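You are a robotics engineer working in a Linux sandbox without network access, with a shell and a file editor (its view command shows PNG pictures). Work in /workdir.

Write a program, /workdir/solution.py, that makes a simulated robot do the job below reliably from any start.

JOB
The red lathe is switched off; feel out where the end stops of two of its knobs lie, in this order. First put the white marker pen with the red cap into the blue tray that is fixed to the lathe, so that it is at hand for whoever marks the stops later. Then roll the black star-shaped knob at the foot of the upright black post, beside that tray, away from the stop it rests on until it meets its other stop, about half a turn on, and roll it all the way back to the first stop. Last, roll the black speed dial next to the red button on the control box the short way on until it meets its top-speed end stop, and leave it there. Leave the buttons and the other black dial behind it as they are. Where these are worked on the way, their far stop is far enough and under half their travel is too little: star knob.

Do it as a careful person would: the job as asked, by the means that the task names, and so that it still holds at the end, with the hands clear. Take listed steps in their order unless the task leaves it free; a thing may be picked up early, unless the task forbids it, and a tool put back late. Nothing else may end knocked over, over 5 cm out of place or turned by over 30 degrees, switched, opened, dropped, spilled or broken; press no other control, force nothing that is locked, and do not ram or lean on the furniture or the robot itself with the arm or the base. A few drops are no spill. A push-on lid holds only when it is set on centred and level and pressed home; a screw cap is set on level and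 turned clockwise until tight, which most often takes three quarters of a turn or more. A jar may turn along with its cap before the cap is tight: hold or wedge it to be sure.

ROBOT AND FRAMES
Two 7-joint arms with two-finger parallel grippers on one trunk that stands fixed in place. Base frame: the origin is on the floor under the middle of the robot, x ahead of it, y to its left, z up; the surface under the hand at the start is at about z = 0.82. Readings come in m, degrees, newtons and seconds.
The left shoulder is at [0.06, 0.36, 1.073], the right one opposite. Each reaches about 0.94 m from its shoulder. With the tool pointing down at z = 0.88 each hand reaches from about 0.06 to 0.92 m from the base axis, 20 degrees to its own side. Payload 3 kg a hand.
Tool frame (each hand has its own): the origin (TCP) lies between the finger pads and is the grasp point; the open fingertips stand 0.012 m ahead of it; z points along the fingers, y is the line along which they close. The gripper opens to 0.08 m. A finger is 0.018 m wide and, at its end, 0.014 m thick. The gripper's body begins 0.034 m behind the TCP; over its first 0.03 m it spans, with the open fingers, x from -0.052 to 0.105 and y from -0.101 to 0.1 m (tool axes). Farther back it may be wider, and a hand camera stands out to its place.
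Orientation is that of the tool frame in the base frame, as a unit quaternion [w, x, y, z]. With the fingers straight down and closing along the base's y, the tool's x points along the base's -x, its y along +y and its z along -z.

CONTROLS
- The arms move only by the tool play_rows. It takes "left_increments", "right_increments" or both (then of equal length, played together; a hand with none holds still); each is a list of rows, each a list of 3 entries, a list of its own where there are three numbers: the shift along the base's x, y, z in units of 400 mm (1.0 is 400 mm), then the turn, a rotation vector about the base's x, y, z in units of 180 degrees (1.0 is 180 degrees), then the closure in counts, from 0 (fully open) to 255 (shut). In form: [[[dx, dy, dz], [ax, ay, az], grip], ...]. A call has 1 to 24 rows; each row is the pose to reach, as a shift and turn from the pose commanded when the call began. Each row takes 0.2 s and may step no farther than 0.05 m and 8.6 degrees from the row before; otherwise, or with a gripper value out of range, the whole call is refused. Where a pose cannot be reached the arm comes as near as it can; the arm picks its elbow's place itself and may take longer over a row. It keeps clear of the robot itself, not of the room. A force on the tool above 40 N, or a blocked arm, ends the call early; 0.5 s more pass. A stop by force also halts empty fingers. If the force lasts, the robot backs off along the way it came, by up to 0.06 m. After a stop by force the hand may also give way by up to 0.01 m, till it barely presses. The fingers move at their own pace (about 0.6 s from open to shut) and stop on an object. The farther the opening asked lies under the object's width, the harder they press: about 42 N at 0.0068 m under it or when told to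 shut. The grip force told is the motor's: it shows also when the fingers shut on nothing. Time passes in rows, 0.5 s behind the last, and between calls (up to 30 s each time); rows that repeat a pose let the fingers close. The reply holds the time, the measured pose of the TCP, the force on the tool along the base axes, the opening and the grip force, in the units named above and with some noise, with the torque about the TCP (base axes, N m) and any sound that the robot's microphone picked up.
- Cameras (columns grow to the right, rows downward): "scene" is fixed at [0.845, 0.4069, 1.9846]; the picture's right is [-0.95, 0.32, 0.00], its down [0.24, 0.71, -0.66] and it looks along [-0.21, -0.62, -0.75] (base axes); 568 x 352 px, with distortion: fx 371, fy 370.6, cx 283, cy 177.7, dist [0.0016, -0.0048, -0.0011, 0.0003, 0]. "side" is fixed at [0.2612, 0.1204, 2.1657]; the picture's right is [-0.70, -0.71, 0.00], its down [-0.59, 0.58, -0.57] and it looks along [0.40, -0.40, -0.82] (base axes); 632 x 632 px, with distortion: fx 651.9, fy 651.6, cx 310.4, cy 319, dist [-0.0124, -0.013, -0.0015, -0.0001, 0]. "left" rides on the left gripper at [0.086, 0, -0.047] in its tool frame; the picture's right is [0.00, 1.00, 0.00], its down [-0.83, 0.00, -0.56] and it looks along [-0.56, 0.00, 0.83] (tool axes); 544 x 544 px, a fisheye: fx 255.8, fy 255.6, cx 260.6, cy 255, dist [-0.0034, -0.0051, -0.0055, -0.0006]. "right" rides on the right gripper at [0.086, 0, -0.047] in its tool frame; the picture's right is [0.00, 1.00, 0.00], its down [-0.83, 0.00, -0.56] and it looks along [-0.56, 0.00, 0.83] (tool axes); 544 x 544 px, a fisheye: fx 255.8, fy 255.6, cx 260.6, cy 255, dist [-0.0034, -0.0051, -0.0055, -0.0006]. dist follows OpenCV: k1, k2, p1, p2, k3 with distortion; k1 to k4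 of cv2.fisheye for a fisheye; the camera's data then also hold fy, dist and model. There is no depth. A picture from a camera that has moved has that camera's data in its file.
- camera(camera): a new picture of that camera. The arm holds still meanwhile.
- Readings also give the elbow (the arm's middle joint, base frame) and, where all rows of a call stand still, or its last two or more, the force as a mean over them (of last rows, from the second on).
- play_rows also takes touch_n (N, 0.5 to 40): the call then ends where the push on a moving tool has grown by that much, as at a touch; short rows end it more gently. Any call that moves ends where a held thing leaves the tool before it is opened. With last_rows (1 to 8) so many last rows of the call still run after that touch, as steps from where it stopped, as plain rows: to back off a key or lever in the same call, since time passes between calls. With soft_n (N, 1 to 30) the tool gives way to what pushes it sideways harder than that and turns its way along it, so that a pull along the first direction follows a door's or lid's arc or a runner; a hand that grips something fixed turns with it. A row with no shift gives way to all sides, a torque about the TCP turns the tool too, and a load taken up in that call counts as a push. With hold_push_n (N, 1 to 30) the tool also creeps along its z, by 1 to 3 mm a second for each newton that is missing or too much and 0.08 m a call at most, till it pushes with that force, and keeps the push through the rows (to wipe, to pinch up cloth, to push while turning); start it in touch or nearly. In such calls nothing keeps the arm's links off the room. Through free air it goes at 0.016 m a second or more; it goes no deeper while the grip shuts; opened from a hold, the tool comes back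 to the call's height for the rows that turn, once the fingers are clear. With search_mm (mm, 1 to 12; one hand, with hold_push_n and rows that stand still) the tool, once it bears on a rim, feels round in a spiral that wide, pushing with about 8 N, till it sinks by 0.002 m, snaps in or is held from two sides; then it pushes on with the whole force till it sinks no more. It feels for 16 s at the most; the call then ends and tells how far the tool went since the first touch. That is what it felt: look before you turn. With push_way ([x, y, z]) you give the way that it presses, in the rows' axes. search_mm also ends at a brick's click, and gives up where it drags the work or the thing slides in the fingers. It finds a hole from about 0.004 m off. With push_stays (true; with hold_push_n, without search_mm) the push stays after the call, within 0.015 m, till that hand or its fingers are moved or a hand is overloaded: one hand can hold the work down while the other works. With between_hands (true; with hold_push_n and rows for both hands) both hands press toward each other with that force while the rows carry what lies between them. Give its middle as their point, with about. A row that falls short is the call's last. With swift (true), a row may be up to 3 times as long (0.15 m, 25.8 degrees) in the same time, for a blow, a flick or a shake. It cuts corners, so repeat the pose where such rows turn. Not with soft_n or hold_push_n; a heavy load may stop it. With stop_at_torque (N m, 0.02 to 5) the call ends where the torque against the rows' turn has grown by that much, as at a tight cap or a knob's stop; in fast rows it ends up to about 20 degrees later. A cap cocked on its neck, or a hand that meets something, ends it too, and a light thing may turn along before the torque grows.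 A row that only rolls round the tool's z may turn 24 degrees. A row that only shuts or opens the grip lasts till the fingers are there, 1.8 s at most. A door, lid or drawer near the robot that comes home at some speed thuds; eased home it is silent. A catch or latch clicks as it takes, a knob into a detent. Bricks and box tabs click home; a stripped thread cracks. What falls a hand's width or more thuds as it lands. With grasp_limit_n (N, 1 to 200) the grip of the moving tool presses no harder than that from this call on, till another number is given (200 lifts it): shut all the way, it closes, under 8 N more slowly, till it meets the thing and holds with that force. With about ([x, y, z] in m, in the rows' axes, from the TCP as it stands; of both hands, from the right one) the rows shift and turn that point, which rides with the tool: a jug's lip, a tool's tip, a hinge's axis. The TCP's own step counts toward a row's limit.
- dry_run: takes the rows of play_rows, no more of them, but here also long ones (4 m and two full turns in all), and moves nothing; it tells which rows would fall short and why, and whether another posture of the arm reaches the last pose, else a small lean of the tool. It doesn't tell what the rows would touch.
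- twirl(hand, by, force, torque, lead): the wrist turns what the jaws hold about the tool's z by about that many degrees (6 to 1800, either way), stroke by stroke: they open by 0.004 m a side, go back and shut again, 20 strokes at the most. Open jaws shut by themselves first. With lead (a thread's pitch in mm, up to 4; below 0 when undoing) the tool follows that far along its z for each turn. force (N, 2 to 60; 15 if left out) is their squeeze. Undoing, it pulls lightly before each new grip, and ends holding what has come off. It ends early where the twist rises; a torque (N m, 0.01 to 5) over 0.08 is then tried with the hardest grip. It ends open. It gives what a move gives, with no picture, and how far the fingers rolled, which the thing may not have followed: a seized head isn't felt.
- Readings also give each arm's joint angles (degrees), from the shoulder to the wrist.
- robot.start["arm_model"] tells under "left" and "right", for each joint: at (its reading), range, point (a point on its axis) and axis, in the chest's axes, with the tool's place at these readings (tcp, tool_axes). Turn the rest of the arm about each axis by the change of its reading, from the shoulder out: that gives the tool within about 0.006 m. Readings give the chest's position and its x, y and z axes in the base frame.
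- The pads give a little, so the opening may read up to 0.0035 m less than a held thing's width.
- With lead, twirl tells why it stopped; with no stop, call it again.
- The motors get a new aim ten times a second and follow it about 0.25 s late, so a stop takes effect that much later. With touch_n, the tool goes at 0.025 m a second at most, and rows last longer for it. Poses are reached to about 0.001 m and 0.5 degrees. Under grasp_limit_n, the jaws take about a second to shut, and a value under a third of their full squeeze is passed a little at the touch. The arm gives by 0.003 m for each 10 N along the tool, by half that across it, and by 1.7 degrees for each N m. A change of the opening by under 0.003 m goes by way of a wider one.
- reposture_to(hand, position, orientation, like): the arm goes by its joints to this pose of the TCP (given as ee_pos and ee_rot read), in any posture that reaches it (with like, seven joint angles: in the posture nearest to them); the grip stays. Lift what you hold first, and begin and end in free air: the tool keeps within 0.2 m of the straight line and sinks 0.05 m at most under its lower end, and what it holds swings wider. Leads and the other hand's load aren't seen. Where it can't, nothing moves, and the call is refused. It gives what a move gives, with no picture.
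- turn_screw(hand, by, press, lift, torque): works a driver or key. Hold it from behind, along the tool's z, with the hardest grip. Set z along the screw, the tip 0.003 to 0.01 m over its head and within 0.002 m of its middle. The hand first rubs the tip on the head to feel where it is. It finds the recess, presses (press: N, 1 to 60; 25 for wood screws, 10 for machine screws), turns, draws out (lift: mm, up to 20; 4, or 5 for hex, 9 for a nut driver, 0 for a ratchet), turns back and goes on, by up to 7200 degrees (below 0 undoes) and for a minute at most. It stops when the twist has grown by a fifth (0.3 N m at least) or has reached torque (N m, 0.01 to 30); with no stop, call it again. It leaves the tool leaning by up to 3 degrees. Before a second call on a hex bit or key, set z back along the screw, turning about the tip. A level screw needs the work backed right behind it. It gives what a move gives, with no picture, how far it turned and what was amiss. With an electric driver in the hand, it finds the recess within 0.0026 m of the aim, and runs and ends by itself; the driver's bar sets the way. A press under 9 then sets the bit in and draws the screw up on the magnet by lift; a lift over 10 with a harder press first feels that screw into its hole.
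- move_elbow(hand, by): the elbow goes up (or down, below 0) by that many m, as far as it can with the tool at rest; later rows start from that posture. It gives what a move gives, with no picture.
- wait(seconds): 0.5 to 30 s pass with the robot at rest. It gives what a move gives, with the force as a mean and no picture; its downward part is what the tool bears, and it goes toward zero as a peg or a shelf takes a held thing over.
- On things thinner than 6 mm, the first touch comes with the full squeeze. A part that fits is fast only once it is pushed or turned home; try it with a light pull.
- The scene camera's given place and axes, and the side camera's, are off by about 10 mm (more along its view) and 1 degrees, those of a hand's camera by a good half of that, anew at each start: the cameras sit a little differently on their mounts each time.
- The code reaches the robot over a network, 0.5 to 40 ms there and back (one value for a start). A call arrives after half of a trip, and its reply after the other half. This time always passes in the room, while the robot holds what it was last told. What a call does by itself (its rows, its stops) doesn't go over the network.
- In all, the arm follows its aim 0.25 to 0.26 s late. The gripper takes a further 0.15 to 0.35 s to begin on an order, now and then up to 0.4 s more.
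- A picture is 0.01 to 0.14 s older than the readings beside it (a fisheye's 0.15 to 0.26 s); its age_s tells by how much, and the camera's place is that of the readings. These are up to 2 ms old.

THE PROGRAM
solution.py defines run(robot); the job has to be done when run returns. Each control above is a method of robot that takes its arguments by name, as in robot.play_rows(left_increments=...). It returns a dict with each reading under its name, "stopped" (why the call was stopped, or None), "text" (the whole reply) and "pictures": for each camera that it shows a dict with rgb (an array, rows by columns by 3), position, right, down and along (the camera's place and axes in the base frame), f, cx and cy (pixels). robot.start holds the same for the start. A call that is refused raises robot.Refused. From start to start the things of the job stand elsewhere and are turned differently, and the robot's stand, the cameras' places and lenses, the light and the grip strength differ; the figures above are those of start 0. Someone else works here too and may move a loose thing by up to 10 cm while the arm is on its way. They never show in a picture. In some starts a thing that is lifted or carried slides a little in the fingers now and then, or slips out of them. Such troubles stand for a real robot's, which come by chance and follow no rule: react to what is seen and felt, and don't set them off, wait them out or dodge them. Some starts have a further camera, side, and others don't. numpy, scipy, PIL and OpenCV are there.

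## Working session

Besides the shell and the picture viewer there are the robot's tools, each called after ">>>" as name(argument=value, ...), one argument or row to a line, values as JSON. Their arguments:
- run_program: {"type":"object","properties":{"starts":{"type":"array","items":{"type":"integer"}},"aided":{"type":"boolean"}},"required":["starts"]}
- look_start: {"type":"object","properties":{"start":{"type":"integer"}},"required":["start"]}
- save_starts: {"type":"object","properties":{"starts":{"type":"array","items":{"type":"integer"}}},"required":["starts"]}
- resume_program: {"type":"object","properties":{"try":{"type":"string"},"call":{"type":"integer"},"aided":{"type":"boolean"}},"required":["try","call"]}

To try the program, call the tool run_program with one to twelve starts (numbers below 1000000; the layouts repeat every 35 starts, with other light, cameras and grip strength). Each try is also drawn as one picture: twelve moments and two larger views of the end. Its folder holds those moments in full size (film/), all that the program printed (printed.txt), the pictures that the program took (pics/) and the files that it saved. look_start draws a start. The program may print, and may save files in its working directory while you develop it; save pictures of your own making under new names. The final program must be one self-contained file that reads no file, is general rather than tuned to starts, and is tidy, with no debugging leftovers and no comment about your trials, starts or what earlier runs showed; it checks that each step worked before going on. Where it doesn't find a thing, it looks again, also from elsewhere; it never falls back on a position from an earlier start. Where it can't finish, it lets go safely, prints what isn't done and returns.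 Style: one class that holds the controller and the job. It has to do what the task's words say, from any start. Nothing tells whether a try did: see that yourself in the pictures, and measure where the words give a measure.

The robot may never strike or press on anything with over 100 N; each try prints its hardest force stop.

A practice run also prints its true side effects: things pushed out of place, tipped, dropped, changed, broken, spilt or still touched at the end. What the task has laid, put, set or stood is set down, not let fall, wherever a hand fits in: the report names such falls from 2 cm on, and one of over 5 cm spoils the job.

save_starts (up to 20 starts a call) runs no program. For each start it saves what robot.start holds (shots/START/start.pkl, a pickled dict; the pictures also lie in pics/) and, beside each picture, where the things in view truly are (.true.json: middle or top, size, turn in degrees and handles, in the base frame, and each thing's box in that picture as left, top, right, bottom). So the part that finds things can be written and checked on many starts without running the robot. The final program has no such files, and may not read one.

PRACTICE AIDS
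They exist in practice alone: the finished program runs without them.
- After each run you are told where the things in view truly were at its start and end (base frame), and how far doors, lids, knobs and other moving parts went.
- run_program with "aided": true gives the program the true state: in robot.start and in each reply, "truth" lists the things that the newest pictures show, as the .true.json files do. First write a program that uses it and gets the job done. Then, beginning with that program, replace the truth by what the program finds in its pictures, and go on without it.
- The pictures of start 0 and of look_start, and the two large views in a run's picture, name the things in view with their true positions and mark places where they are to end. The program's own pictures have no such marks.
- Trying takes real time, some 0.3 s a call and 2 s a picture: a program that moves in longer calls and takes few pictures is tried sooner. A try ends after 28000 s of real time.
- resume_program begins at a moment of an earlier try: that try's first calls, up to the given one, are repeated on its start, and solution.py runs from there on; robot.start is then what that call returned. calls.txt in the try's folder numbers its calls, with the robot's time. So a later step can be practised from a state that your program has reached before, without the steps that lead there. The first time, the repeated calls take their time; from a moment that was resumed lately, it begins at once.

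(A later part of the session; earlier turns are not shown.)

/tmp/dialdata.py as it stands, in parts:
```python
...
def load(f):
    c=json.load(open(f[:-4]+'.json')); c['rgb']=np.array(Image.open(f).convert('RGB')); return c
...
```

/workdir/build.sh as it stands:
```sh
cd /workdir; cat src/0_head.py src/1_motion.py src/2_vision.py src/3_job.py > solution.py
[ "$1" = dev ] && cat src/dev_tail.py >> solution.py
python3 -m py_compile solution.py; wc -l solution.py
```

```bash
cd /workdir && for r in 033_start315039 031_start1018 033_start27197; do echo == $r; sed -n 14,125p runs/$r/calls.txt | awk '{printf "%s:%s:%s ",$1,$2,substr($4,1,2)}'; echo; ls runs/$r/pics | grep png | tr '\n' ' '; echo; done; md5sum solution.py runs/033_start315039/solution.py; grep -n -i "truth\|open(\|pickle\|start [0-9]\|trial" solution.py
```

```text
== 033_start315039
14:21.2:ca 15:23.4:re 16:24.5:wa 17:24.5:ca 18:30.7:re 19:32.5:re 20:33.6:wa 21:33.6:ca 22:39.3:re 23:41.4:pl 24:42.4:wa 25:42.5:ca 26:47.7:pl 27:48.7:wa 28:48.7:ca 29:50.8:pl 30:52.5:pl 31:53.5:wa 32:53.5:ca 33:56.7:re 34:58.4:pl 35:59.4:wa 36:59.4:ca 37:64.9:pl 38:65.9:wa 39:65.9:ca 40:69.2:pl 41:70.8:pl 42:72.7:pl 43:74.0:pl 44:75.0:wa 45:75.0:ca 46:77.4:pl 47:78.9:re 48:81.0:pl 49:82.0:wa 50:82.1:ca 51:83.9:pl 52:84.6:pl 53:88.7:pl 54:90.2:pl 55:91.7:pl 56:93.4:pl 57:94.4:wa 58:94.4:ca 59:100.0:re 60:102.5:re 61:103.5:wa 62:103.5:ca 63:106.9:re 64:109.1:re 65:110.4:pl 66:111.3:pl 67:112.3:wa 68:112.3:ca 69:114.8:pl 70:115.8:wa 71:115.8:ca 72:120.0:pl 73:121.0:wa 74:121.0:ca 75:127.0:pl 76:127.9:pl 77:129.5:pl 78:131.4:pl 79:132.4:wa 80:133.2:pl 81:134.5:pl 82:135.5:wa 83:139.3:pl 84:140.3:wa 85:142.0:pl 86:143.1:pl 87:145.0:pl 88:146.2:pl 89:147.2:wa 90:148.9:pl 91:150.5:pl 92:152.4:pl 93:155.5:pl 94:156.5:wa 95:157.2:pl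 96:158.7:pl 97:159.8:pl 98:161.9:pl 99:163.2:pl 100:164.2:wa 101:165.7:pl 102:166.6:pl 103:168.3:pl 104:171.4:pl 105:172.4:wa 106:175.2:pl 107:176.2:wa 108:176.9:pl 109:179.2:pl 110:180.2:wa 111:180.9:pl 112:182.6:pl 113:183.6:wa 114:184.3:pl 115:187.8:pl 116:188.8:wa 117:189.8:pl 118:190.8:wa 119:191.7:pl 120:192.7:wa 121:195.0:pl 122:196.0:wa 123:196.7:pl 124:199.0:pl 125:200.0:wa 
000_left.png 000_right.png 000_scene.png 000_side.png 005_right.png 008_right.png 012_right.png 017_right.png 020_right.png 025_right.png 030_right.png 034_right.png 039_right.png 044_right.png 048_right.png 055_right.png 061_right.png 071_right.png 076_right.png 083_right.png 087_right.png 091_right.png 183_right.png 189_right.png 193_right.png 196_right.png 231_right.png 234_right.png 237_right.png 242_right.png 
== 031_start1018
14:21.7:re 15:22.8:wa 16:22.8:ca 17:29.7:re 18:31.6:re 19:32.6:wa 20:32.6:ca 21:38.1:re 22:40.2:pl 23:41.3:wa 24:41.3:ca 25:46.6:pl 26:47.7:wa 27:47.7:ca 28:50.6:pl 29:52.2:pl 30:54.1:pl 31:55.5:pl 32:56.5:wa 33:56.5:ca 34:58.9:pl 35:59.9:re 36:60.9:wa 37:62.0:pl 38:63.8:pl 39:64.8:wa 40:64.9:ca 41:67.5:re 42:69.0:pl 43:70.0:wa 44:70.1:ca 45:75.2:pl 46:76.2:wa 47:76.3:ca 48:79.5:pl 49:81.0:pl 50:82.9:pl 51:84.3:pl 52:85.3:wa 53:85.3:ca 54:87.7:pl 55:91.4:re 56:93.5:pl 57:94.6:wa 58:94.6:ca 59:96.2:pl 60:96.9:pl 61:100.7:pl 62:102.4:pl 63:104.0:pl 64:105.7:pl 65:106.8:wa 66:106.8:ca 67:111.0:re 68:113.5:re 69:114.6:wa 70:114.6:ca 71:118.0:re 72:120.1:re 73:121.5:pl 74:122.4:pl 75:123.5:wa 76:123.5:ca 77:126.0:pl 78:127.0:wa 79:127.0:ca 80:131.1:pl 81:132.2:wa 82:132.2:ca 83:137.1:pl 84:138.0:pl 85:139.6:pl 86:141.6:pl 87:142.6:wa 88:143.4:pl 89:144.9:pl 90:145.9:wa 91:149.2:pl 92:150.3:wa 93:152.0:pl 94:153.3:pl 95:155.2:pl 96:156.5:pl 97:157.6:wa 98:158.3:pl 99:160.9:pl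 100:161.9:wa 101:164.2:pl 102:165.3:wa 103:166.0:pl 104:168.3:pl 105:169.4:wa 106:171.3:pl 107:172.4:wa 108:175.6:pl 109:176.6:wa 110:177.5:pl 111:178.6:wa 112:179.5:pl 113:180.6:wa 114:183.7:pl 115:184.7:wa 116:187.2:pl 117:188.2:wa 118:189.0:pl 119:191.3:pl 120:192.3:wa 121:195.7:pl 122:196.7:wa 123:197.4:pl 124:200.0:pl 125:201.0:wa 
000_left.png 000_right.png 000_scene.png 000_side.png 005_right.png 008_right.png 012_right.png 016_right.png 019_right.png 024_right.png 029_right.png 033_right.png 040_right.png 049_right.png 054_right.png 058_right.png 065_right.png 072_right.png 082_right.png 087_right.png 094_right.png 098_right.png 101_right.png 177_right.png 184_right.png 187_right.png 190_right.png 225_right.png 228_right.png 231_right.png 237_right.png 
== 033_start27197
14:21.0:re 15:22.1:wa 16:22.1:ca 17:28.7:re 18:30.6:re 19:31.7:wa 20:31.7:ca 21:37.9:re 22:40.0:pl 23:41.1:wa 24:41.1:ca 25:46.2:pl 26:47.2:wa 27:47.3:ca 28:50.3:pl 29:51.9:pl 30:53.8:pl 31:55.1:pl 32:56.2:wa 33:56.2:ca 34:58.9:pl 35:61.7:re 36:63.9:pl 37:65.0:wa 38:65.0:ca 39:66.9:pl 40:67.7:pl 41:71.1:pl 42:72.7:pl 43:74.2:pl 44:76.2:pl 45:77.2:wa 46:77.2:ca 47:83.0:re 48:85.5:re 49:86.5:wa 50:86.5:ca 51:90.0:re 52:92.2:re 53:93.5:pl 54:94.5:pl 55:95.5:wa 56:95.6:ca 57:98.0:pl 58:99.0:wa 59:99.1:ca 60:103.2:pl 61:104.2:wa 62:104.2:ca 63:110.1:pl 64:111.0:pl 65:112.6:pl 66:114.8:pl 67:115.8:wa 68:116.8:pl 69:117.9:wa 70:121.2:pl 71:122.2:wa 72:124.8:pl 73:125.8:wa 74:128.3:pl 75:129.4:wa 76:131.7:pl 77:132.8:wa 78:135.2:pl 79:136.2:wa 80:137.8:pl 81:138.8:wa 82:142.1:pl 83:143.2:wa 84:144.1:pl 85:145.2:wa 86:146.1:pl 87:147.2:wa 88:149.5:pl 89:150.5:wa 90:152.9:pl 91:153.9:wa 92:154.7:pl 93:157.0:pl 94:158.0:wa 95:158.9:pl 96:161.4:pl 97:162.5:wa 98:165.0:pl 99:166.1:wa 100:167.4:pl 101:168.4:wa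 102:170.2:pl 103:171.5:pl 104:175.1:pl 105:176.1:wa 106:176.1:ca 107:177.4:pl 108:179.5:re 109:182.7:re 110:185.6:re 111:186.6:wa 112:186.6:ca 113:188.2:re 114:189.2:wa 115:189.2:ca 116:190.9:re 117:191.9:wa 118:191.9:ca 119:196.9:re 120:201.4:re 121:203.2:re 122:204.8:pl 123:205.7:pl 124:207.2:pl 125:209.2:pl 
000_left.png 000_right.png 000_scene.png 000_side.png 005_right.png 008_right.png 012_right.png 016_right.png 019_right.png 024_right.png 029_right.png 033_right.png 040_right.png 047_right.png 057_right.png 062_right.png 070_right.png 073_right.png 077_right.png 130_right.png 137_right.png 140_right.png 143_right.png 179_right.png 182_right.png 185_right.png 191_right.png 
a631c2852cffd8cd189fd5f1dd4c43ab  solution.py
a631c2852cffd8cd189fd5f1dd4c43ab  runs/033_start315039/solution.py
366:            mount = least_squares(lambda trial: misses(trial)[kept], mount, loss="cauchy", f_scale=gate / 6,
377:        def fittest(trials, gap):
378:            scores = [score(trials[first:first + 2000], gap) for first in range(0, len(trials), 2000)]
379:            return trials[np.argsort(np.concatenate(scores))[-40:]]
```

View /workdir/runs/033_start315039/film.png

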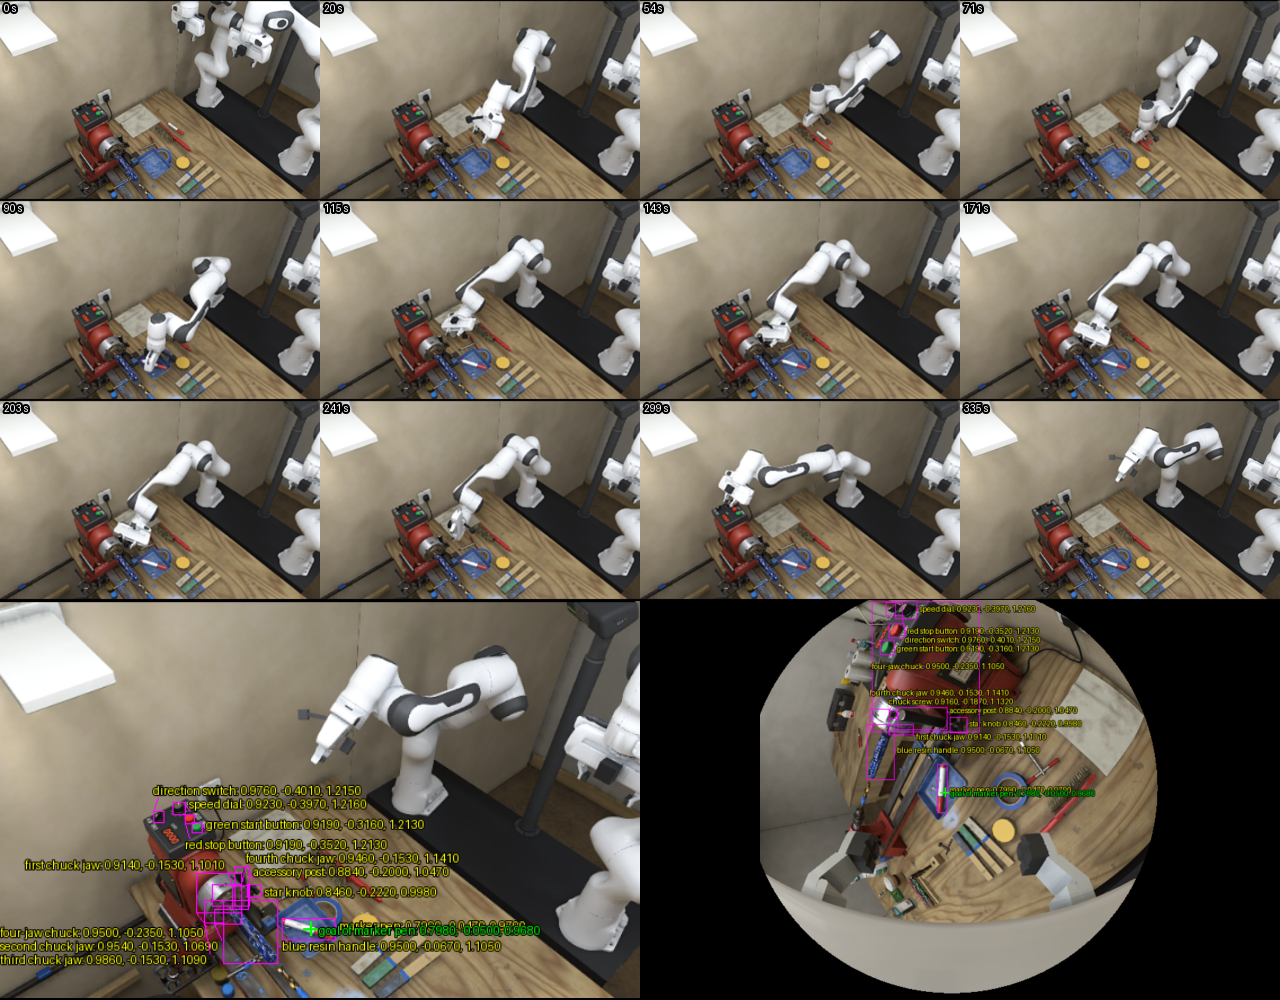

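```bash
cd /workdir && python3 - <<'E'
from PIL import Image, ImageDraw
import glob,json
d='runs/031_start1018/pics/'
ns=['029','033','040','049','058','072']
W=Image.new('RGB',(3*480,2*480))
for i,n in enumerate(ns):
    im=Image.open(d+n+'_right.png').convert('RGB').resize((480,480)); 
    j=json.load(open(d+n+'_right.json'))
    ImageDraw.Draw(im).text((4,4),n+' '+str(j.get('position')),fill='yellow'); W.paste(im,(i%3*480,i//3*480))
W.save('/tmp/m1018.png')
import re
for r in sorted(glob.glob('runs/031_*')+glob.glob('runs/033_*')):
    seq=''.join({'play_rows':'p','reposture_to':'r','wait':'w','camera':'c'}[l.split()[3]] for l in open(r+'/calls.txt') if len(l.split())>3)
    print(r[9:].ljust(12),seq[15:])
E
```

```text
start1011    crrwcrpwcpwcpppppwcprpwcppppppwcrrwcrrppwcpwcpwcppppwppwpwpwpwpwppwppwpwpwpwpwpwppwpwppwppwpppwcprrrwcrwcrwcrrrppppwppppwppppppwppppppprrwcrwcrwcrrrwcrr
start1013    rwcrrwcrpwcpwcppppwcprpwcppppppwcrrwcrrppwcpwcpwcppppwppwpwpwpwpwppwpwppwpwpwpwppwpwppwpwppwppppwcprrrwcrwcrwcrrrppppwppppwppppppwppppppprrwcrwcrwcrrrwcr
start1015    crrwcrpwcpwcppppwcprpwcppppppwcrrwcrrppwcpwcpwcppppwpwpwpwppwppwppwppwpwpwpwpwpwpwpwpwpwpppwcprrrwcrwcrwcrrrppppwppppwppppppwppppppprrwcrwcrwcrrrwcr
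start1018    crrwcrpwcpwcppppwcprwppwcrpwcpwcppppwcprpwcppppppwcrrwcrrppwcpwcpwcppppwppwpwppppwppwpwppwpwpwpwpwpwpwppwpwppwpppppwppwppppwpppppppwcprrrwcrwcrwcrrrppppwppppwppppppwppppppprrwcrwcrwcrrrwcr
start1020    crrwcrpwcpwcprpwcpwcppppwcprpwcppppppwcrrwcrrppwcpwcpwcppppwpwpwpppppwppppwpwpwppwppwppwpwpwpwppwppwppwppwpwppppwcprrrwcrwcrwcrrrppppwppppwppppppwppppppprrwcrwcrwcrrrwcr
start1023    crrwcrpwcpwcppppwcprpwcppppppwcrrwcrrppwcpwcpwcppppwppwpwppppwpwpwppwpwpwpwpwpwpwpwpwpwpwpppwcprrrwcrwcrwcrrrppppwppppwppppppwppppppprrwcrwcrwcrrrwcr
start1026    crrwcrpwcpwcppppwcprpwcppppppwcrrwcrrppwcpwcpwcppppwpwpwpwpwppwppwppwppwpwpwpwpwppwppwpwppwpppwcprrrwcrwcrwcrrrppppwppppwppppppwppppppprrwcrwcrwcrrrwcr
start1029    crrwcrpwcpwcppppwcprpwcppppppwcrrwcrrppwcpwcpwcppppwppwpwppwpwpwppwppwppwpwpwpwppwppwpwppwppwpppwcprrrwcrwcrwcrrrppppwppppwppppppwppppppprrwcrwcrwcrrrwcr
start1032    wcrrwcrpwcpwcpppppwcrpwcpwcppppwcprpwcppppppwcrrwcrrppwcpwcpwcppppwpwpwppwpwppwppwppwppwpwpwpwppwppwppwpwppwppppwcprrrwcrwcrwcrrrppppwppppwppppppwppppppprrwcrwcrwcrrrwcrr
start1039    wcrrwcrpwcpwcppppwcprpwcppppppwcrrwcrrppwcpwcpwcppppwppwpwpwpwppppwppwppwpwpwpwpwpwpwpwppwppwpwpwpppppwpwppppppwcprrrwcrwcrwcrrrppppwppppwppppppwppppppprrwcrwcrwcrrrwcr
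start105012  wcrwcrpwcpwcppppwcprpwcppppppwcrwcrrppwcpwcpwcppppwpwpwpwppwpwppwppwppwpwpwpwpwpwpwpwpwpwpppwcprrrwcrwcrwcrrrppppwppppwppppppwppppppprrwcrwcrwcrrwcr
start14006   crrwcrpwcpwcppppwcprpwcppppppwcrrwcrrppwcpwcpwcppppwppwpwpwppwpwppwppwppwpwpwpwppwppwppwppwppwpppwcprrrwcrwcrwcrrrppppwppppwppppppwppppppprrwcrwcrwcrrrwcr
start1934    crrwcrpwcpwcprpwcpwcppppwcprpwcppppppwcrrwcrrppwcpwcpwcppppwppwpwppwpwpwppwppwpwpwpwpwpwpwppwpwpwpppwcprrrwcrwcrwcrrrppppwppppwppppppwppppppprrwcrwcrwcrrrwcr
start210244  crrwcrpwcpwcppppwcprpwcppppppwcrrwcrrppwcpwcpwcppppwppwpwppwppwppwppwppwppwpwpwpwppwppwppwpwppwppppwcprrrwcrwcrwcrrrppppwppppwppppppwppppppprrwcrwcrwcrrrwcr
start27197   crrwcrpwcpwcppppwcprpwcppppppwcrrwcrrppwcpwcpwcppppwpwpwpwpwpwpwpwpwpwpwpwpwppwppwpwpwpppwcprrrwcrwcrwcrrrppppwppppwppppppwppppppprrwcrwcrwcrrrwcr
start28299   crrwcrpwcpwcppppwcprpwcppppppwcrrwcrrppwcpwcpwcppppwpwpwpwpwpwpwppwppwpwpwpwppwppwpwpwpwppppwcprrrwcrwcrwcrrrppppwppppwppppppwppppppprrwcrwcrwcrrrwcr
start315039  wcrrwcrpwcpwcppwcrpwcpwcppppwcprpwcppppppwcrrwcrrppwcpwcpwcppppwppwpwppppwppppwpppppwppppwpwppwppwppwpwpwpwppwppwppwppwppppwpppppwpppppppwcprrrwcrwcrwcrrrppppwppppwppppppwppppppprrwcrwcrwcrrrwcr
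start4318    rwcrwcrpwcpwcppppwcprpwcppppppwcrwcrrppwcpwcpwcppppwpwpwppwppwpwppwppwppwpwpwpwppwppwppwppwpwpppwcprrrwcrwcrwcrrrppppwppppwppppppwppppppprrwcrwcrwcrrwcr
start43191   crrwcrpwcpwcppppwcprpwcppppppwcrrwcrrppwcpwcpwcppppwppwpwpwppwppwppwppwppwpwpwpwppwppwppwppwppwpppwcprrrwcrwcrwcrrrppppwppppwppppppwppppppprrwcrwcrwcrrrwcr
start525535  crrwcrpwcpwcppppwcprpwcppppppwcrrwcrrppwcpwcpwcppppwppwpwpwpwpwppwppwpwpwpwpwppwppwppwpwpwpppwcprrrwcrwcrwcrrrppppwppppwppppppwppppppprrwcrwcrwcrrrwcrr
start700007  crrwcrpwcpwcppwcrpwcpwcppppwcprpwcppppppwcrrwcrrppwcpwcpwcppppwppwpwppwppwppwppwppwpwpwpwpwpwppwppwppwppwppwpppwcprrrwcrwcrwcrrrppppwppppwppppppwppppppprrwcrwcrwcrrrwcr
start875016  wcrrwcrpwcpwcppppwcprpwcppppppwcrrwcrrppwcpwcpwcppppwppwpwpwpwppwppwppwpwpwpwpwpwppwppwpwppwppppwcprrrwcrwcrwcrrrppppwppppwppppppwppppppprrwcrwcrwcrrrwcrr
```

View /tmp/m1018.png

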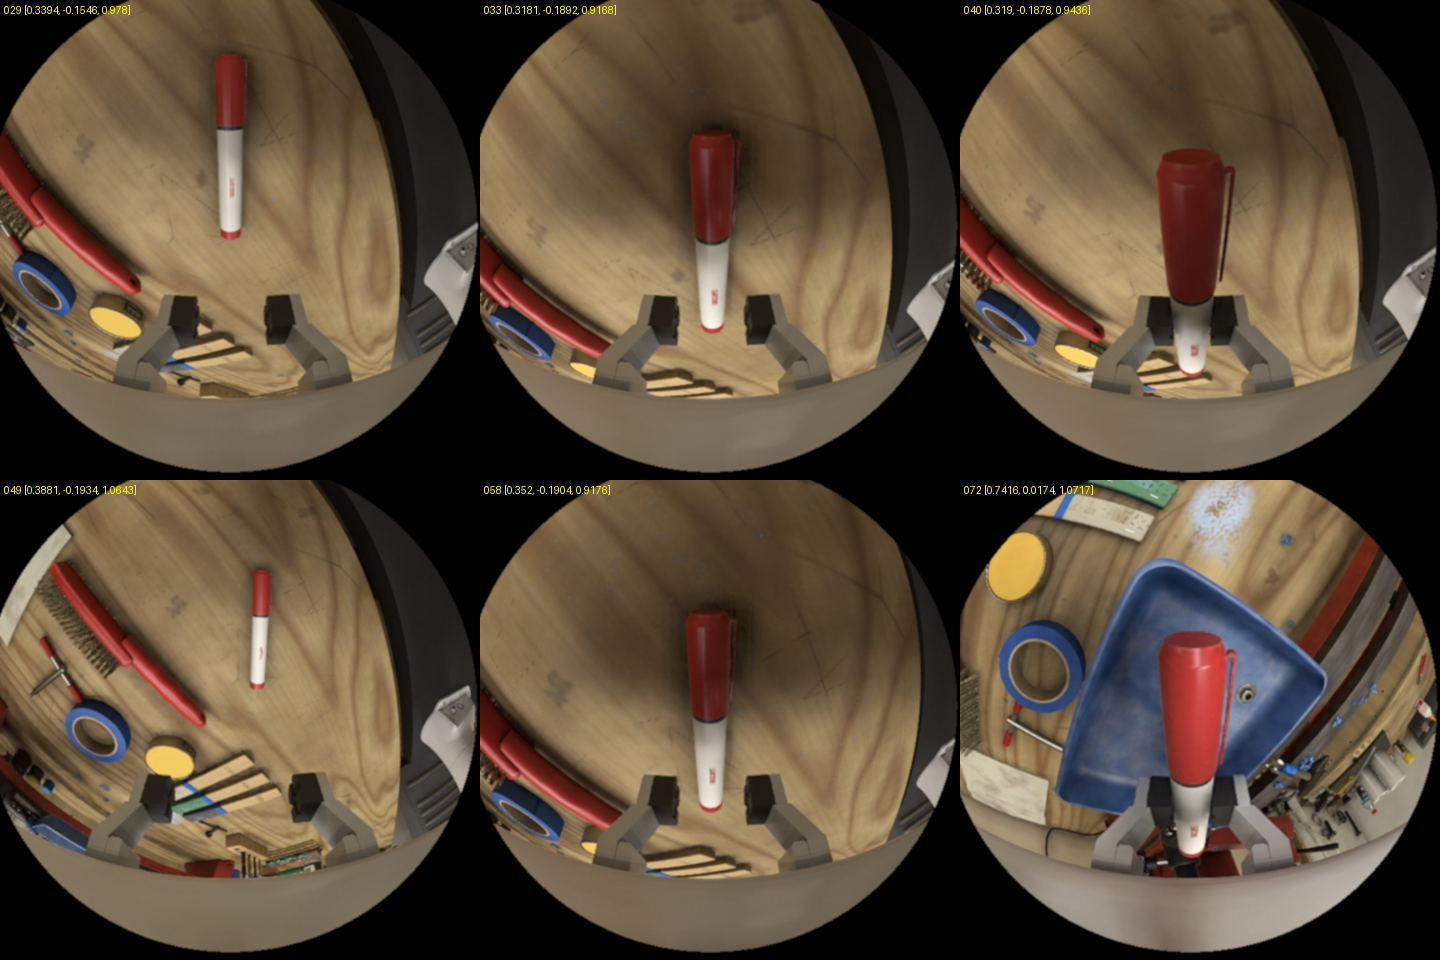

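```bash
cd /workdir && sed -n 22,50p runs/031_start1032/calls.txt | awk '{printf "%s:%s:%s ",$1,$2,substr($4,1,2)}'; echo; grep -n "" runs/032_start1032/log.txt | sed -n '/hover/,/lies_in_tray True/p' | grep -v search_pen | cut -c1-300 | head -50; ls runs/031_start1032/pics | grep png | tr '\n' ' '; python3 - <<'E'
from PIL import Image, ImageDraw
import glob,json
fs=sorted(glob.glob('runs/031_start1032/pics/*_right.png'))[7:13]
W=Image.new('RGB',(3*420,2*420))
for i,f in enumerate(fs):
    im=Image.open(f).convert('RGB').resize((420,420)); j=json.load(open(f[:-4]+'.json'))
    ImageDraw.Draw(im).text((4,4),f[-13:-10]+' '+str(j.get('position')),fill='yellow'); W.paste(im,(i%3*420,i//3*420))
W.save('/tmp/m1032.png')
E
```

```text
22:40.0:re 23:42.1:pl 24:43.1:wa 25:43.1:ca 26:48.4:pl 27:49.4:wa 28:49.5:ca 29:52.4:pl 30:54.0:pl 31:55.0:pl 32:56.0:pl 33:57.9:pl 34:58.9:wa 35:58.9:ca 36:62.0:re 37:63.7:pl 38:64.7:wa 39:64.7:ca 40:69.9:pl 41:70.9:wa 42:70.9:ca 43:73.8:pl 44:75.3:pl 45:77.4:pl 46:78.7:pl 47:79.8:wa 48:79.8:ca 49:82.3:pl 50:84.7:re 
33:  # hover (np.float64(-79.64145875766685), 0, 0)
34:23 play ['line', 'open_to'] 39.7 [0.285, -0.1552, 0.9283] F [0.1, 0.1, 0.2] M [0.01, -0.01, -0.01] 0.0302 0.0 ey -0.1628 [180.0, 235.0]  
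35:24 wait ['rest', 'look'] 40.7 [0.285, -0.1553, 0.9283] F [0.2, -0.1, -0.1] M [0.04, 0.01, -0.01] 0.0302 0.0 ey -0.1628 [180.0, 235.0]  
36:25 camera ['look', 'reach_pen'] ([0.279, -0.116, 0.829], 101.0, [0.82, 0.838])
39:  # see_pen (array([ 0.2783, -0.1165,  0.8282]), array([-0.1808,  0.9835,  0.    ]))
40:26 play ['line', 'reach_pen'] 45.6 [0.2782, -0.1168, 0.8676] F [-0.7, 0.1, -0.1] M [0.02, -0.01, 0.03] 0.0302 0.1 ey -0.1638 [180.0, 235.0]  
41:27 wait ['rest', 'look'] 46.6 [0.2782, -0.1168, 0.8676] F [-0.2, 0.2, 0.6] M [0.0, 0.05, 0.01] 0.0302 0.0 ey -0.1638 [180.0, 235.0]  
42:28 camera ['look', 'reach_pen'] ([0.342, -0.104, 0.828], 98.0, [0.815, 0.842])
45:  # see_pen (array([ 0.3423, -0.1049,  0.8282]), array([-0.139 ,  0.9903,  0.    ]))
46:29 play ['line', 'reach_pen'] 48.7 [0.2775, -0.1159, 0.9282] F [0.4, -0.1, 0.1] M [0.0, -0.02, 0.02] 0.0302 0.0 ey -0.1675 [180.0, 235.0]  
47:30 repo ['swing', 'travel'] 51.2 [0.348, -0.1445, 0.9283] F [0.6, -0.1, -0.4] M [-0.01, -0.04, 0.04] 0.0302 0.0 ey -0.1416 [180.0, 235.0]  
48:  # hover (np.float64(-82.0122584251917), 0, 0)
49:31 play ['line', 'open_to'] 52.5 [0.3478, -0.1443, 0.9282] F [0.1, 0.1, 0.0] M [0.01, 0.02, -0.01] 0.0302 0.0 ey -0.14 [180.0, 235.0]  
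50:32 wait ['rest', 'look'] 53.5 [0.3478, -0.1443, 0.9282] F [0.5, 0.1, 0.0] M [-0.02, 0.0, -0.01] 0.0302 0.1 ey -0.14 [180.0, 235.0]  
51:33 camera ['look', 'reach_pen'] ([0.342, -0.104, 0.828], 98.0, [0.815, 0.842])
54:  # see_pen (array([ 0.3415, -0.1042,  0.8282]), array([-0.1329,  0.9911,  0.    ]))
55:34 play ['line', 'reach_pen'] 58.6 [0.3417, -0.1036, 0.8682] F [0.5, -0.5, -0.4] M [0.02, 0.0, 0.01] 0.0302 0.0 ey -0.1225 [180.0, 235.0]  
56:35 wait ['rest', 'look'] 59.6 [0.3415, -0.1034, 0.8676] F [0.9, -0.8, 0.1] M [0.01, 0.0, 0.03] 0.0302 0.0 ey -0.1225 [180.0, 235.0]  
57:36 camera ['look', 'reach_pen'] ([0.342, -0.104, 0.828], 98.0, [0.815, 0.842])
60:  # see_pen (array([ 0.3415, -0.105 ,  0.8282]), array([-0.1328,  0.9911,  0.    ]))
61:37 play ['line', 'reach_pen'] 62.6 [0.3413, -0.1048, 0.8363] F [0.9, 0.3, -0.2] M [0.0, 0.03, 0.0] 0.0302 0.1 ey -0.1121 [180.0, 235.0]  
62:38 play ['line', 'reach_pen'] 64.1 [0.3414, -0.1048, 0.8335] F [-0.9, 0.7, 0.0] M [-0.01, -0.06, -0.02] 0.0302 0.1 ey -0.1108 [180.0, 235.0]  
63:  # reach_pen True
64:39 play ['line', 'grip'] 66.2 [0.3414, -0.1048, 0.8334] F [0.1, 0.1, 0.1] M [-0.01, -0.01, -0.05] 0.0157 29.0 ey -0.1108 [180.0, 235.0]  
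65:40 play ['line', 'pick_pen'] 67.5 [0.3425, -0.106, 0.8942] F [-0.1, 0.3, -0.5] M [-0.01, -0.02, 0.02] 0.0157 28.8 ey -0.1315 [180.0, 235.0]  
66:  # pick_pen True
67:41 wait ['rest', 'look'] 68.6 [0.3425, -0.106, 0.8939] F [-0.2, -0.1, -0.1] M [-0.02, -0.01, 0.0] 0.0157 28.8 ey -0.1315 [180.0, 235.0]  
68:42 camera ['look', 'check_hold'] ([0.344, -0.105, 0.889], 97.0, [0.875, 0.902])
69:  # pen_in_hand (array([-0.0002, -0.    ,  0.0054]), array([ 0.9985,  0.    , -0.0542]), np.float32(0.6208674))
70:  # check_hold True
71:43 play ['line', 'carry_pen'] 70.9 [0.4175, -0.1287, 0.9741] F [0.9, 0.2, -0.7] M [-0.01, -0.04, -0.03] 0.0157 29.2 ey -0.116 [180.0, 235.0]  
72:44 repo ['swing', 'travel'] 72.7 [0.5975, -0.1804, 1.028] F [0.0, -0.9, 0.0] M [-0.01, -0.02, 0.01] 0.0157 29.3 ey -0.2012 [180.0, 235.0]  
73:45 play ['line', 'carry_pen'] 74.8 [0.7959, -0.1003, 1.0237] F [-0.6, -0.2, -0.5] M [0.03, -0.02, -0.03] 0.0157 29.1 ey -0.1762 [180.0, 235.0]  
74:46 wait ['rest', 'look'] 75.8 [0.7957, -0.1001, 1.0234] F [0.7, -0.6, 0.1] M [0.0, -0.02, 0.01] 0.0157 28.5 ey -0.1762 [180.0, 235.0]  
75:47 camera ['look', 'check_hold'] ([0.797, -0.098, 1.019], 121.0, [1.003, 1.034])
76:  # pen_in_hand (array([0.002 , 0.    , 0.0042]), array([ 0.9973,  0.    , -0.074 ]), np.float32(0.6250113))
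77:  # check_hold True
78:48 play ['line', 'lay_pen'] 77.5 [0.7971, -0.1015, 1.0237] F [0.0, -0.5, -0.7] M [0.02, -0.02, 0.01] 0.0157 28.5 ey -0.1726 [180.0, 235.0]  
79:49 play ['line', 'lay_pen'] 78.2 [0.798, -0.1025, 1.01] F [0.4, 0.3, -0.1] M [-0.04, 0.02, 0.03] 0.0157 28.9 ey -0.1707 [180.0, 235.0]  
80:50 play ['line', 'lay_pen'] 81.8 [0.7971, -0.1023, 0.9864] F [-0.4, 0.7, 0.7] M [0.02, -0.01, 0.0] 0.0157 29.0 ey -0.1681 [180.0, 235.0] STOP stopped in row 15 (right hand): the force on the tool changed by as much as was asked; the commanded pose now lies on the row's line, as far along as the t
81:51 play ['line', 'open_to'] 83.5 [0.7969, -0.1019, 0.9873] F [0.7, 1.1, 2.7] M [-0.01, 0.11, -0.06] 0.0277 0.1 ey -0.1688 [180.0, 235.0]  
82:52 play ['line', 'lay_pen'] 85.0 [0.7967, -0.1017, 1.0755] F [0.0, -1.0, -0.8] M [-0.02, 0.04, 0.04] 0.0277 0.1 ey -0.1869 [180.0, 235.0]  
83:  # carry_pen None
84:53 play ['line', 'open_to'] 86.7 [0.7967, -0.1017, 1.0753] F [-0.1, 0.7, 1.3] M [0.0, 0.02, -0.01] 0.055 0.1 ey -0.1869 [180.0, 235.0]  
85:54 wait ['rest', 'look'] 87.7 [0.7967, -0.1017, 1.0753] F [1.3, 0.3, -0.2] M [0.01, -0.02, 0.0] 0.055 0.0 ey -0.1869 [180.0, 235.0]  
86:55 camera ['look', 'stow_pen'] ([0.8, -0.1, 0.979], 121.0, [0.964, 0.994])
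93:  # see_pen (array([ 0.8002, -0.1004,  0.9796]), array([-0.5085,  0.8609, -0.0179]))
94:  # lies_in_tray True
000_left.png 000_right.png 000_scene.png 000_side.png 006_right.png 009_right.png 013_right.png 016_right.png 020_right.png 025_right.png 030_right.png 034_right.png 042_right.png 047_right.png 051_right.png 058_right.png 065_right.png 075_right.png 080_right.png 087_right.png 091_right.png 094_right.png 154_right.png 161_right.png 164_right.png 167_right.png 202_right.png 206_right.png 209_right.png 214_right.png 
```

View /tmp/m1032.png

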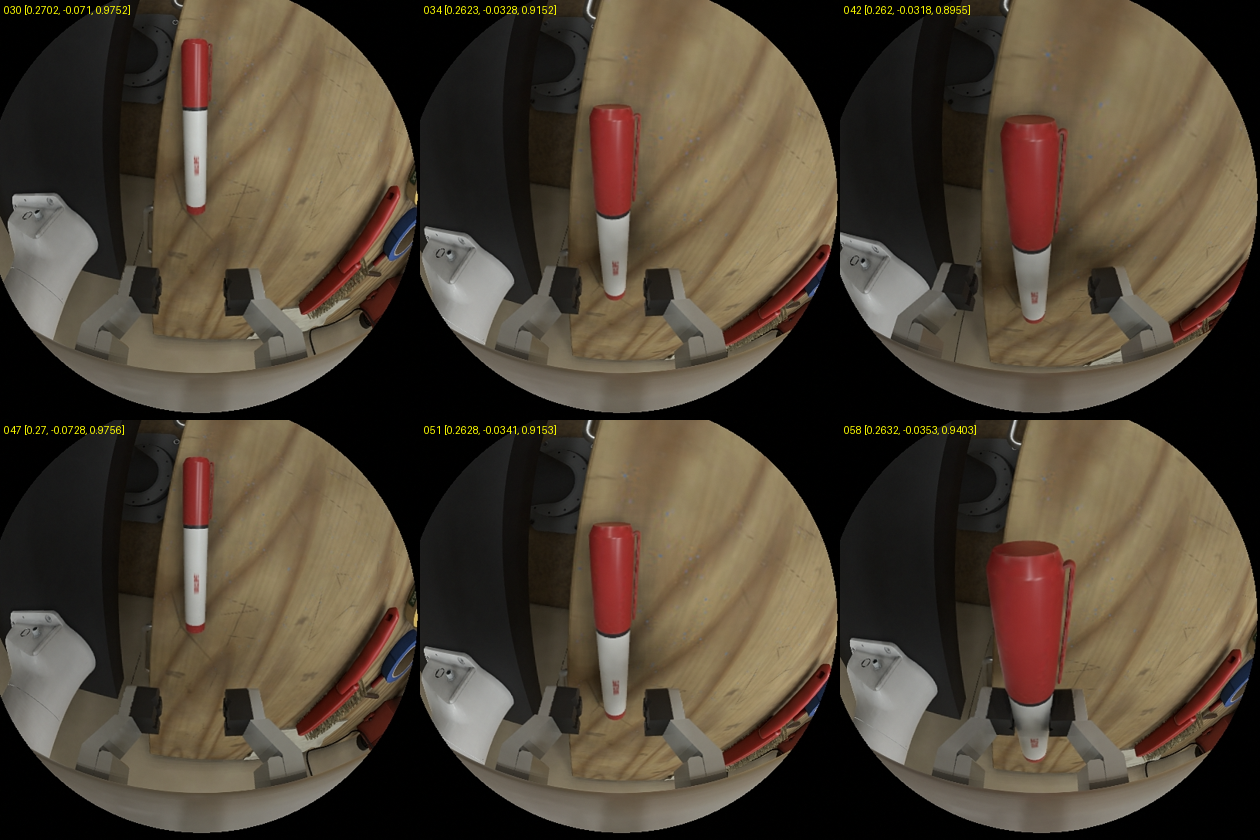

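```bash
cd /workdir && cat > solution.py <<'E'
def run(robot):
    s = robot.start
    print(s.get("stopped"), s["right_ee_pos"], s["right_force"], s["right_opening"], s["right_gripper_force"])
E
```

```text
(no output)
```

>>> resume_program(
  try="runs/031_start1032",
  call=31,
)

```text
start 1032: the program ran to its end; ended at 56 s after 0 calls; force stops 0; side effects: marker is still touched; picture: runs/034_start1032/film.png
truly, at the start (base frame, m): marker pen middle [0.279, -0.116, 0.829], turned 101.0 degrees; blue dust tray top [0.798, -0.1, 0.968], turned -90.0 degrees; star knob middle [0.846, -0.272, 0.998], turned to 180.0 degrees (shut 0.0, open 180.0); speed dial middle [0.923, -0.447, 1.216], turned to 235.0 degrees (shut 0.0, open 270.0)
truly, at the end (base frame, m): marker pen middle [0.279, -0.116, 0.829], turned 101.0 degrees; blue dust tray top [0.798, -0.1, 0.968], turned -90.0 degrees; star knob middle [0.846, -0.272, 0.998], turned to 180.0 degrees (shut 0.0, open 180.0); speed dial middle [0.923, -0.447, 1.216], turned to 235.0 degrees (shut 0.0, open 270.0); drill drawer middle [0.414, 0.07, 0.704], slid to 0.0 (shut 0.0, open 0.28); spare drawer middle [0.414, -0.33, 0.704], slid to 0.0 (shut 0.0, open 0.28); hand brush middle [0.546, -0.245, 0.838], turned -90.0 degrees; open wax tin middle [0.61, -0.075, 0.832], turned -90.0 degrees; white felt buffing stick middle [0.616, 0.0, 0.828], turned -86.0 degrees; green fine sanding stick middle [0.616, 0.05, 0.828], turned -89.0 degrees; masking tape middle [0.68, -0.18, 0.832], turned -90.0 degrees; grey sanding stick middle [0.616, 0.1, 0.828], turned -92.0 degrees; tee handle jaw key middle [0.694, -0.298, 0.826], turned -102.0 degrees
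truly, parts that move: star knob turns from 0 (shut) to 180 (open) degrees: 180 at the start, 180 to 180 on the way, 180 at the end; speed dial turns from 0 (shut) to 270 (open) degrees: 235 at the start, 235 to 235 on the way, 235 at the end; chuck screw turns from 0 (shut) to 1440 (open) degrees: 853.3 at the start, 853.3 to 853.3 on the way, 853.3 at the end; green start button slides from 0 (shut) to 4 (open) mm: -0 at the start, -0 to -0 on the way, -0 at the end; first chuck jaw slides from 0 (shut) to 14 (open) mm: 8 at the start, 8 to 8 on the way, 8 at the end; fourth chuck jaw slides from 0 (shut) to 14 (open) mm: 8 at the start, 8 to 8 on the way, 8 at the end; accessory post slides from 0 (shut) to 35 (open) mm: -0 at the start, -0 to -0 on the way, -0 at the end; red stop button slides from 0 (shut) to 4 (open) mm: -0 at the start, -0 to -0 on the way, -0 at the end
None [0.2773, -0.1166, 0.8325] [1.5, 0.4, 0.5] 0.0155 29.1
```

>>> resume_program(
  try="runs/031_start1032",
  call=32,
)

```text
start 1032: the program ran to its end; ended at 57 s after 0 calls; force stops 0; side effects: marker is still touched; picture: runs/035_start1032/film.png
truly, at the start (base frame, m): marker pen middle [0.279, -0.116, 0.829], turned 101.0 degrees; blue dust tray top [0.798, -0.1, 0.968], turned -90.0 degrees; star knob middle [0.846, -0.272, 0.998], turned to 180.0 degrees (shut 0.0, open 180.0); speed dial middle [0.923, -0.447, 1.216], turned to 235.0 degrees (shut 0.0, open 270.0)
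truly, at the end (base frame, m): marker pen middle [0.28, -0.116, 0.891], turned 101.0 degrees; blue dust tray top [0.798, -0.1, 0.968], turned -90.0 degrees; star knob middle [0.846, -0.272, 0.998], turned to 180.0 degrees (shut 0.0, open 180.0); speed dial middle [0.923, -0.447, 1.216], turned to 235.0 degrees (shut 0.0, open 270.0); drill drawer middle [0.414, 0.07, 0.704], slid to 0.0 (shut 0.0, open 0.28); hand brush middle [0.546, -0.245, 0.838], turned -90.0 degrees; spare drawer middle [0.414, -0.33, 0.704], slid to 0.0 (shut 0.0, open 0.28); open wax tin middle [0.61, -0.075, 0.832], turned -90.0 degrees; white felt buffing stick middle [0.616, 0.0, 0.828], turned -86.0 degrees; green fine sanding stick middle [0.616, 0.05, 0.828], turned -89.0 degrees; masking tape middle [0.68, -0.18, 0.832], turned -90.0 degrees; grey sanding stick middle [0.616, 0.1, 0.828], turned -92.0 degrees; tee handle jaw key middle [0.694, -0.298, 0.826], turned -102.0 degrees
truly, parts that move: star knob turns from 0 (shut) to 180 (open) degrees: 180 at the start, 180 to 180 on the way, 180 at the end; speed dial turns from 0 (shut) to 270 (open) degrees: 235 at the start, 235 to 235 on the way, 235 at the end; drill drawer slides from 0 (shut) to 280 (open) mm: 0 at the start, 0 to 0 on the way, 0 at the end; spare drawer slides from 0 (shut) to 280 (open) mm: 0 at the start, 0 to 0 on the way, 0 at the end
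None [0.2792, -0.1164, 0.8945] [-0.3, -0.7, 0.2] 0.0156 29.0
```

>>> resume_program(
  try="runs/031_start1032",
  call=30,
)

```text
start 1032: the program ran to its end; ended at 54 s after 0 calls; force stops 0; side effects: none; picture: runs/036_start1032/film.png
truly, at the start (base frame, m): marker pen middle [0.279, -0.116, 0.829], turned 101.0 degrees; blue dust tray top [0.798, -0.1, 0.968], turned -90.0 degrees; star knob middle [0.846, -0.272, 0.998], turned to 180.0 degrees (shut 0.0, open 180.0); speed dial middle [0.923, -0.447, 1.216], turned to 235.0 degrees (shut 0.0, open 270.0)
truly, at the end (base frame, m): marker pen middle [0.279, -0.116, 0.829], turned 101.0 degrees; blue dust tray top [0.798, -0.1, 0.968], turned -90.0 degrees; star knob middle [0.846, -0.272, 0.998], turned to 180.0 degrees (shut 0.0, open 180.0); speed dial middle [0.923, -0.447, 1.216], turned to 235.0 degrees (shut 0.0, open 270.0); drill drawer middle [0.414, 0.07, 0.704], slid to 0.0 (shut 0.0, open 0.28); spare drawer middle [0.414, -0.33, 0.704], slid to 0.0 (shut 0.0, open 0.28); hand brush middle [0.546, -0.245, 0.838], turned -90.0 degrees; open wax tin middle [0.61, -0.075, 0.832], turned -90.0 degrees; white felt buffing stick middle [0.616, 0.0, 0.828], turned -86.0 degrees; green fine sanding stick middle [0.616, 0.05, 0.828], turned -89.0 degrees; masking tape middle [0.68, -0.18, 0.832], turned -90.0 degrees; grey sanding stick middle [0.616, 0.1, 0.828], turned -92.0 degrees; tee handle jaw key middle [0.694, -0.298, 0.826], turned -102.0 degrees
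truly, parts that move: star knob turns from 0 (shut) to 180 (open) degrees: 180 at the start, 180 to 180 on the way, 180 at the end; speed dial turns from 0 (shut) to 270 (open) degrees: 235 at the start, 235 to 235 on the way, 235 at the end; chuck screw turns from 0 (shut) to 1440 (open) degrees: 853.3 at the start, 853.3 to 853.3 on the way, 853.3 at the end; green start button slides from 0 (shut) to 4 (open) mm: -0 at the start, -0 to -0 on the way, -0 at the end; first chuck jaw slides from 0 (shut) to 14 (open) mm: 8 at the start, 8 to 8 on the way, 8 at the end; fourth chuck jaw slides from 0 (shut) to 14 (open) mm: 8 at the start, 8 to 8 on the way, 8 at the end; accessory post slides from 0 (shut) to 35 (open) mm: -0 at the start, -0 to -0 on the way, -0 at the end; red stop button slides from 0 (shut) to 4 (open) mm: -0 at the start, -0 to -0 on the way, -0 at the end
stopped in row 5 (right hand): the force on the tool changed by as much as was asked; the commanded pose now lies on the row's line, as far along as the tool got [0.2777, -0.1167, 0.8323] [-0.2, -0.7, 0.7] 0.0303 0.0
```

```bash
cd /workdir && sh build.sh && md5sum solution.py solution_031.py
```

```text
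974 solution.py
a631c2852cffd8cd189fd5f1dd4c43ab  solution.py
a631c2852cffd8cd189fd5f1dd4c43ab  solution_031.py
```

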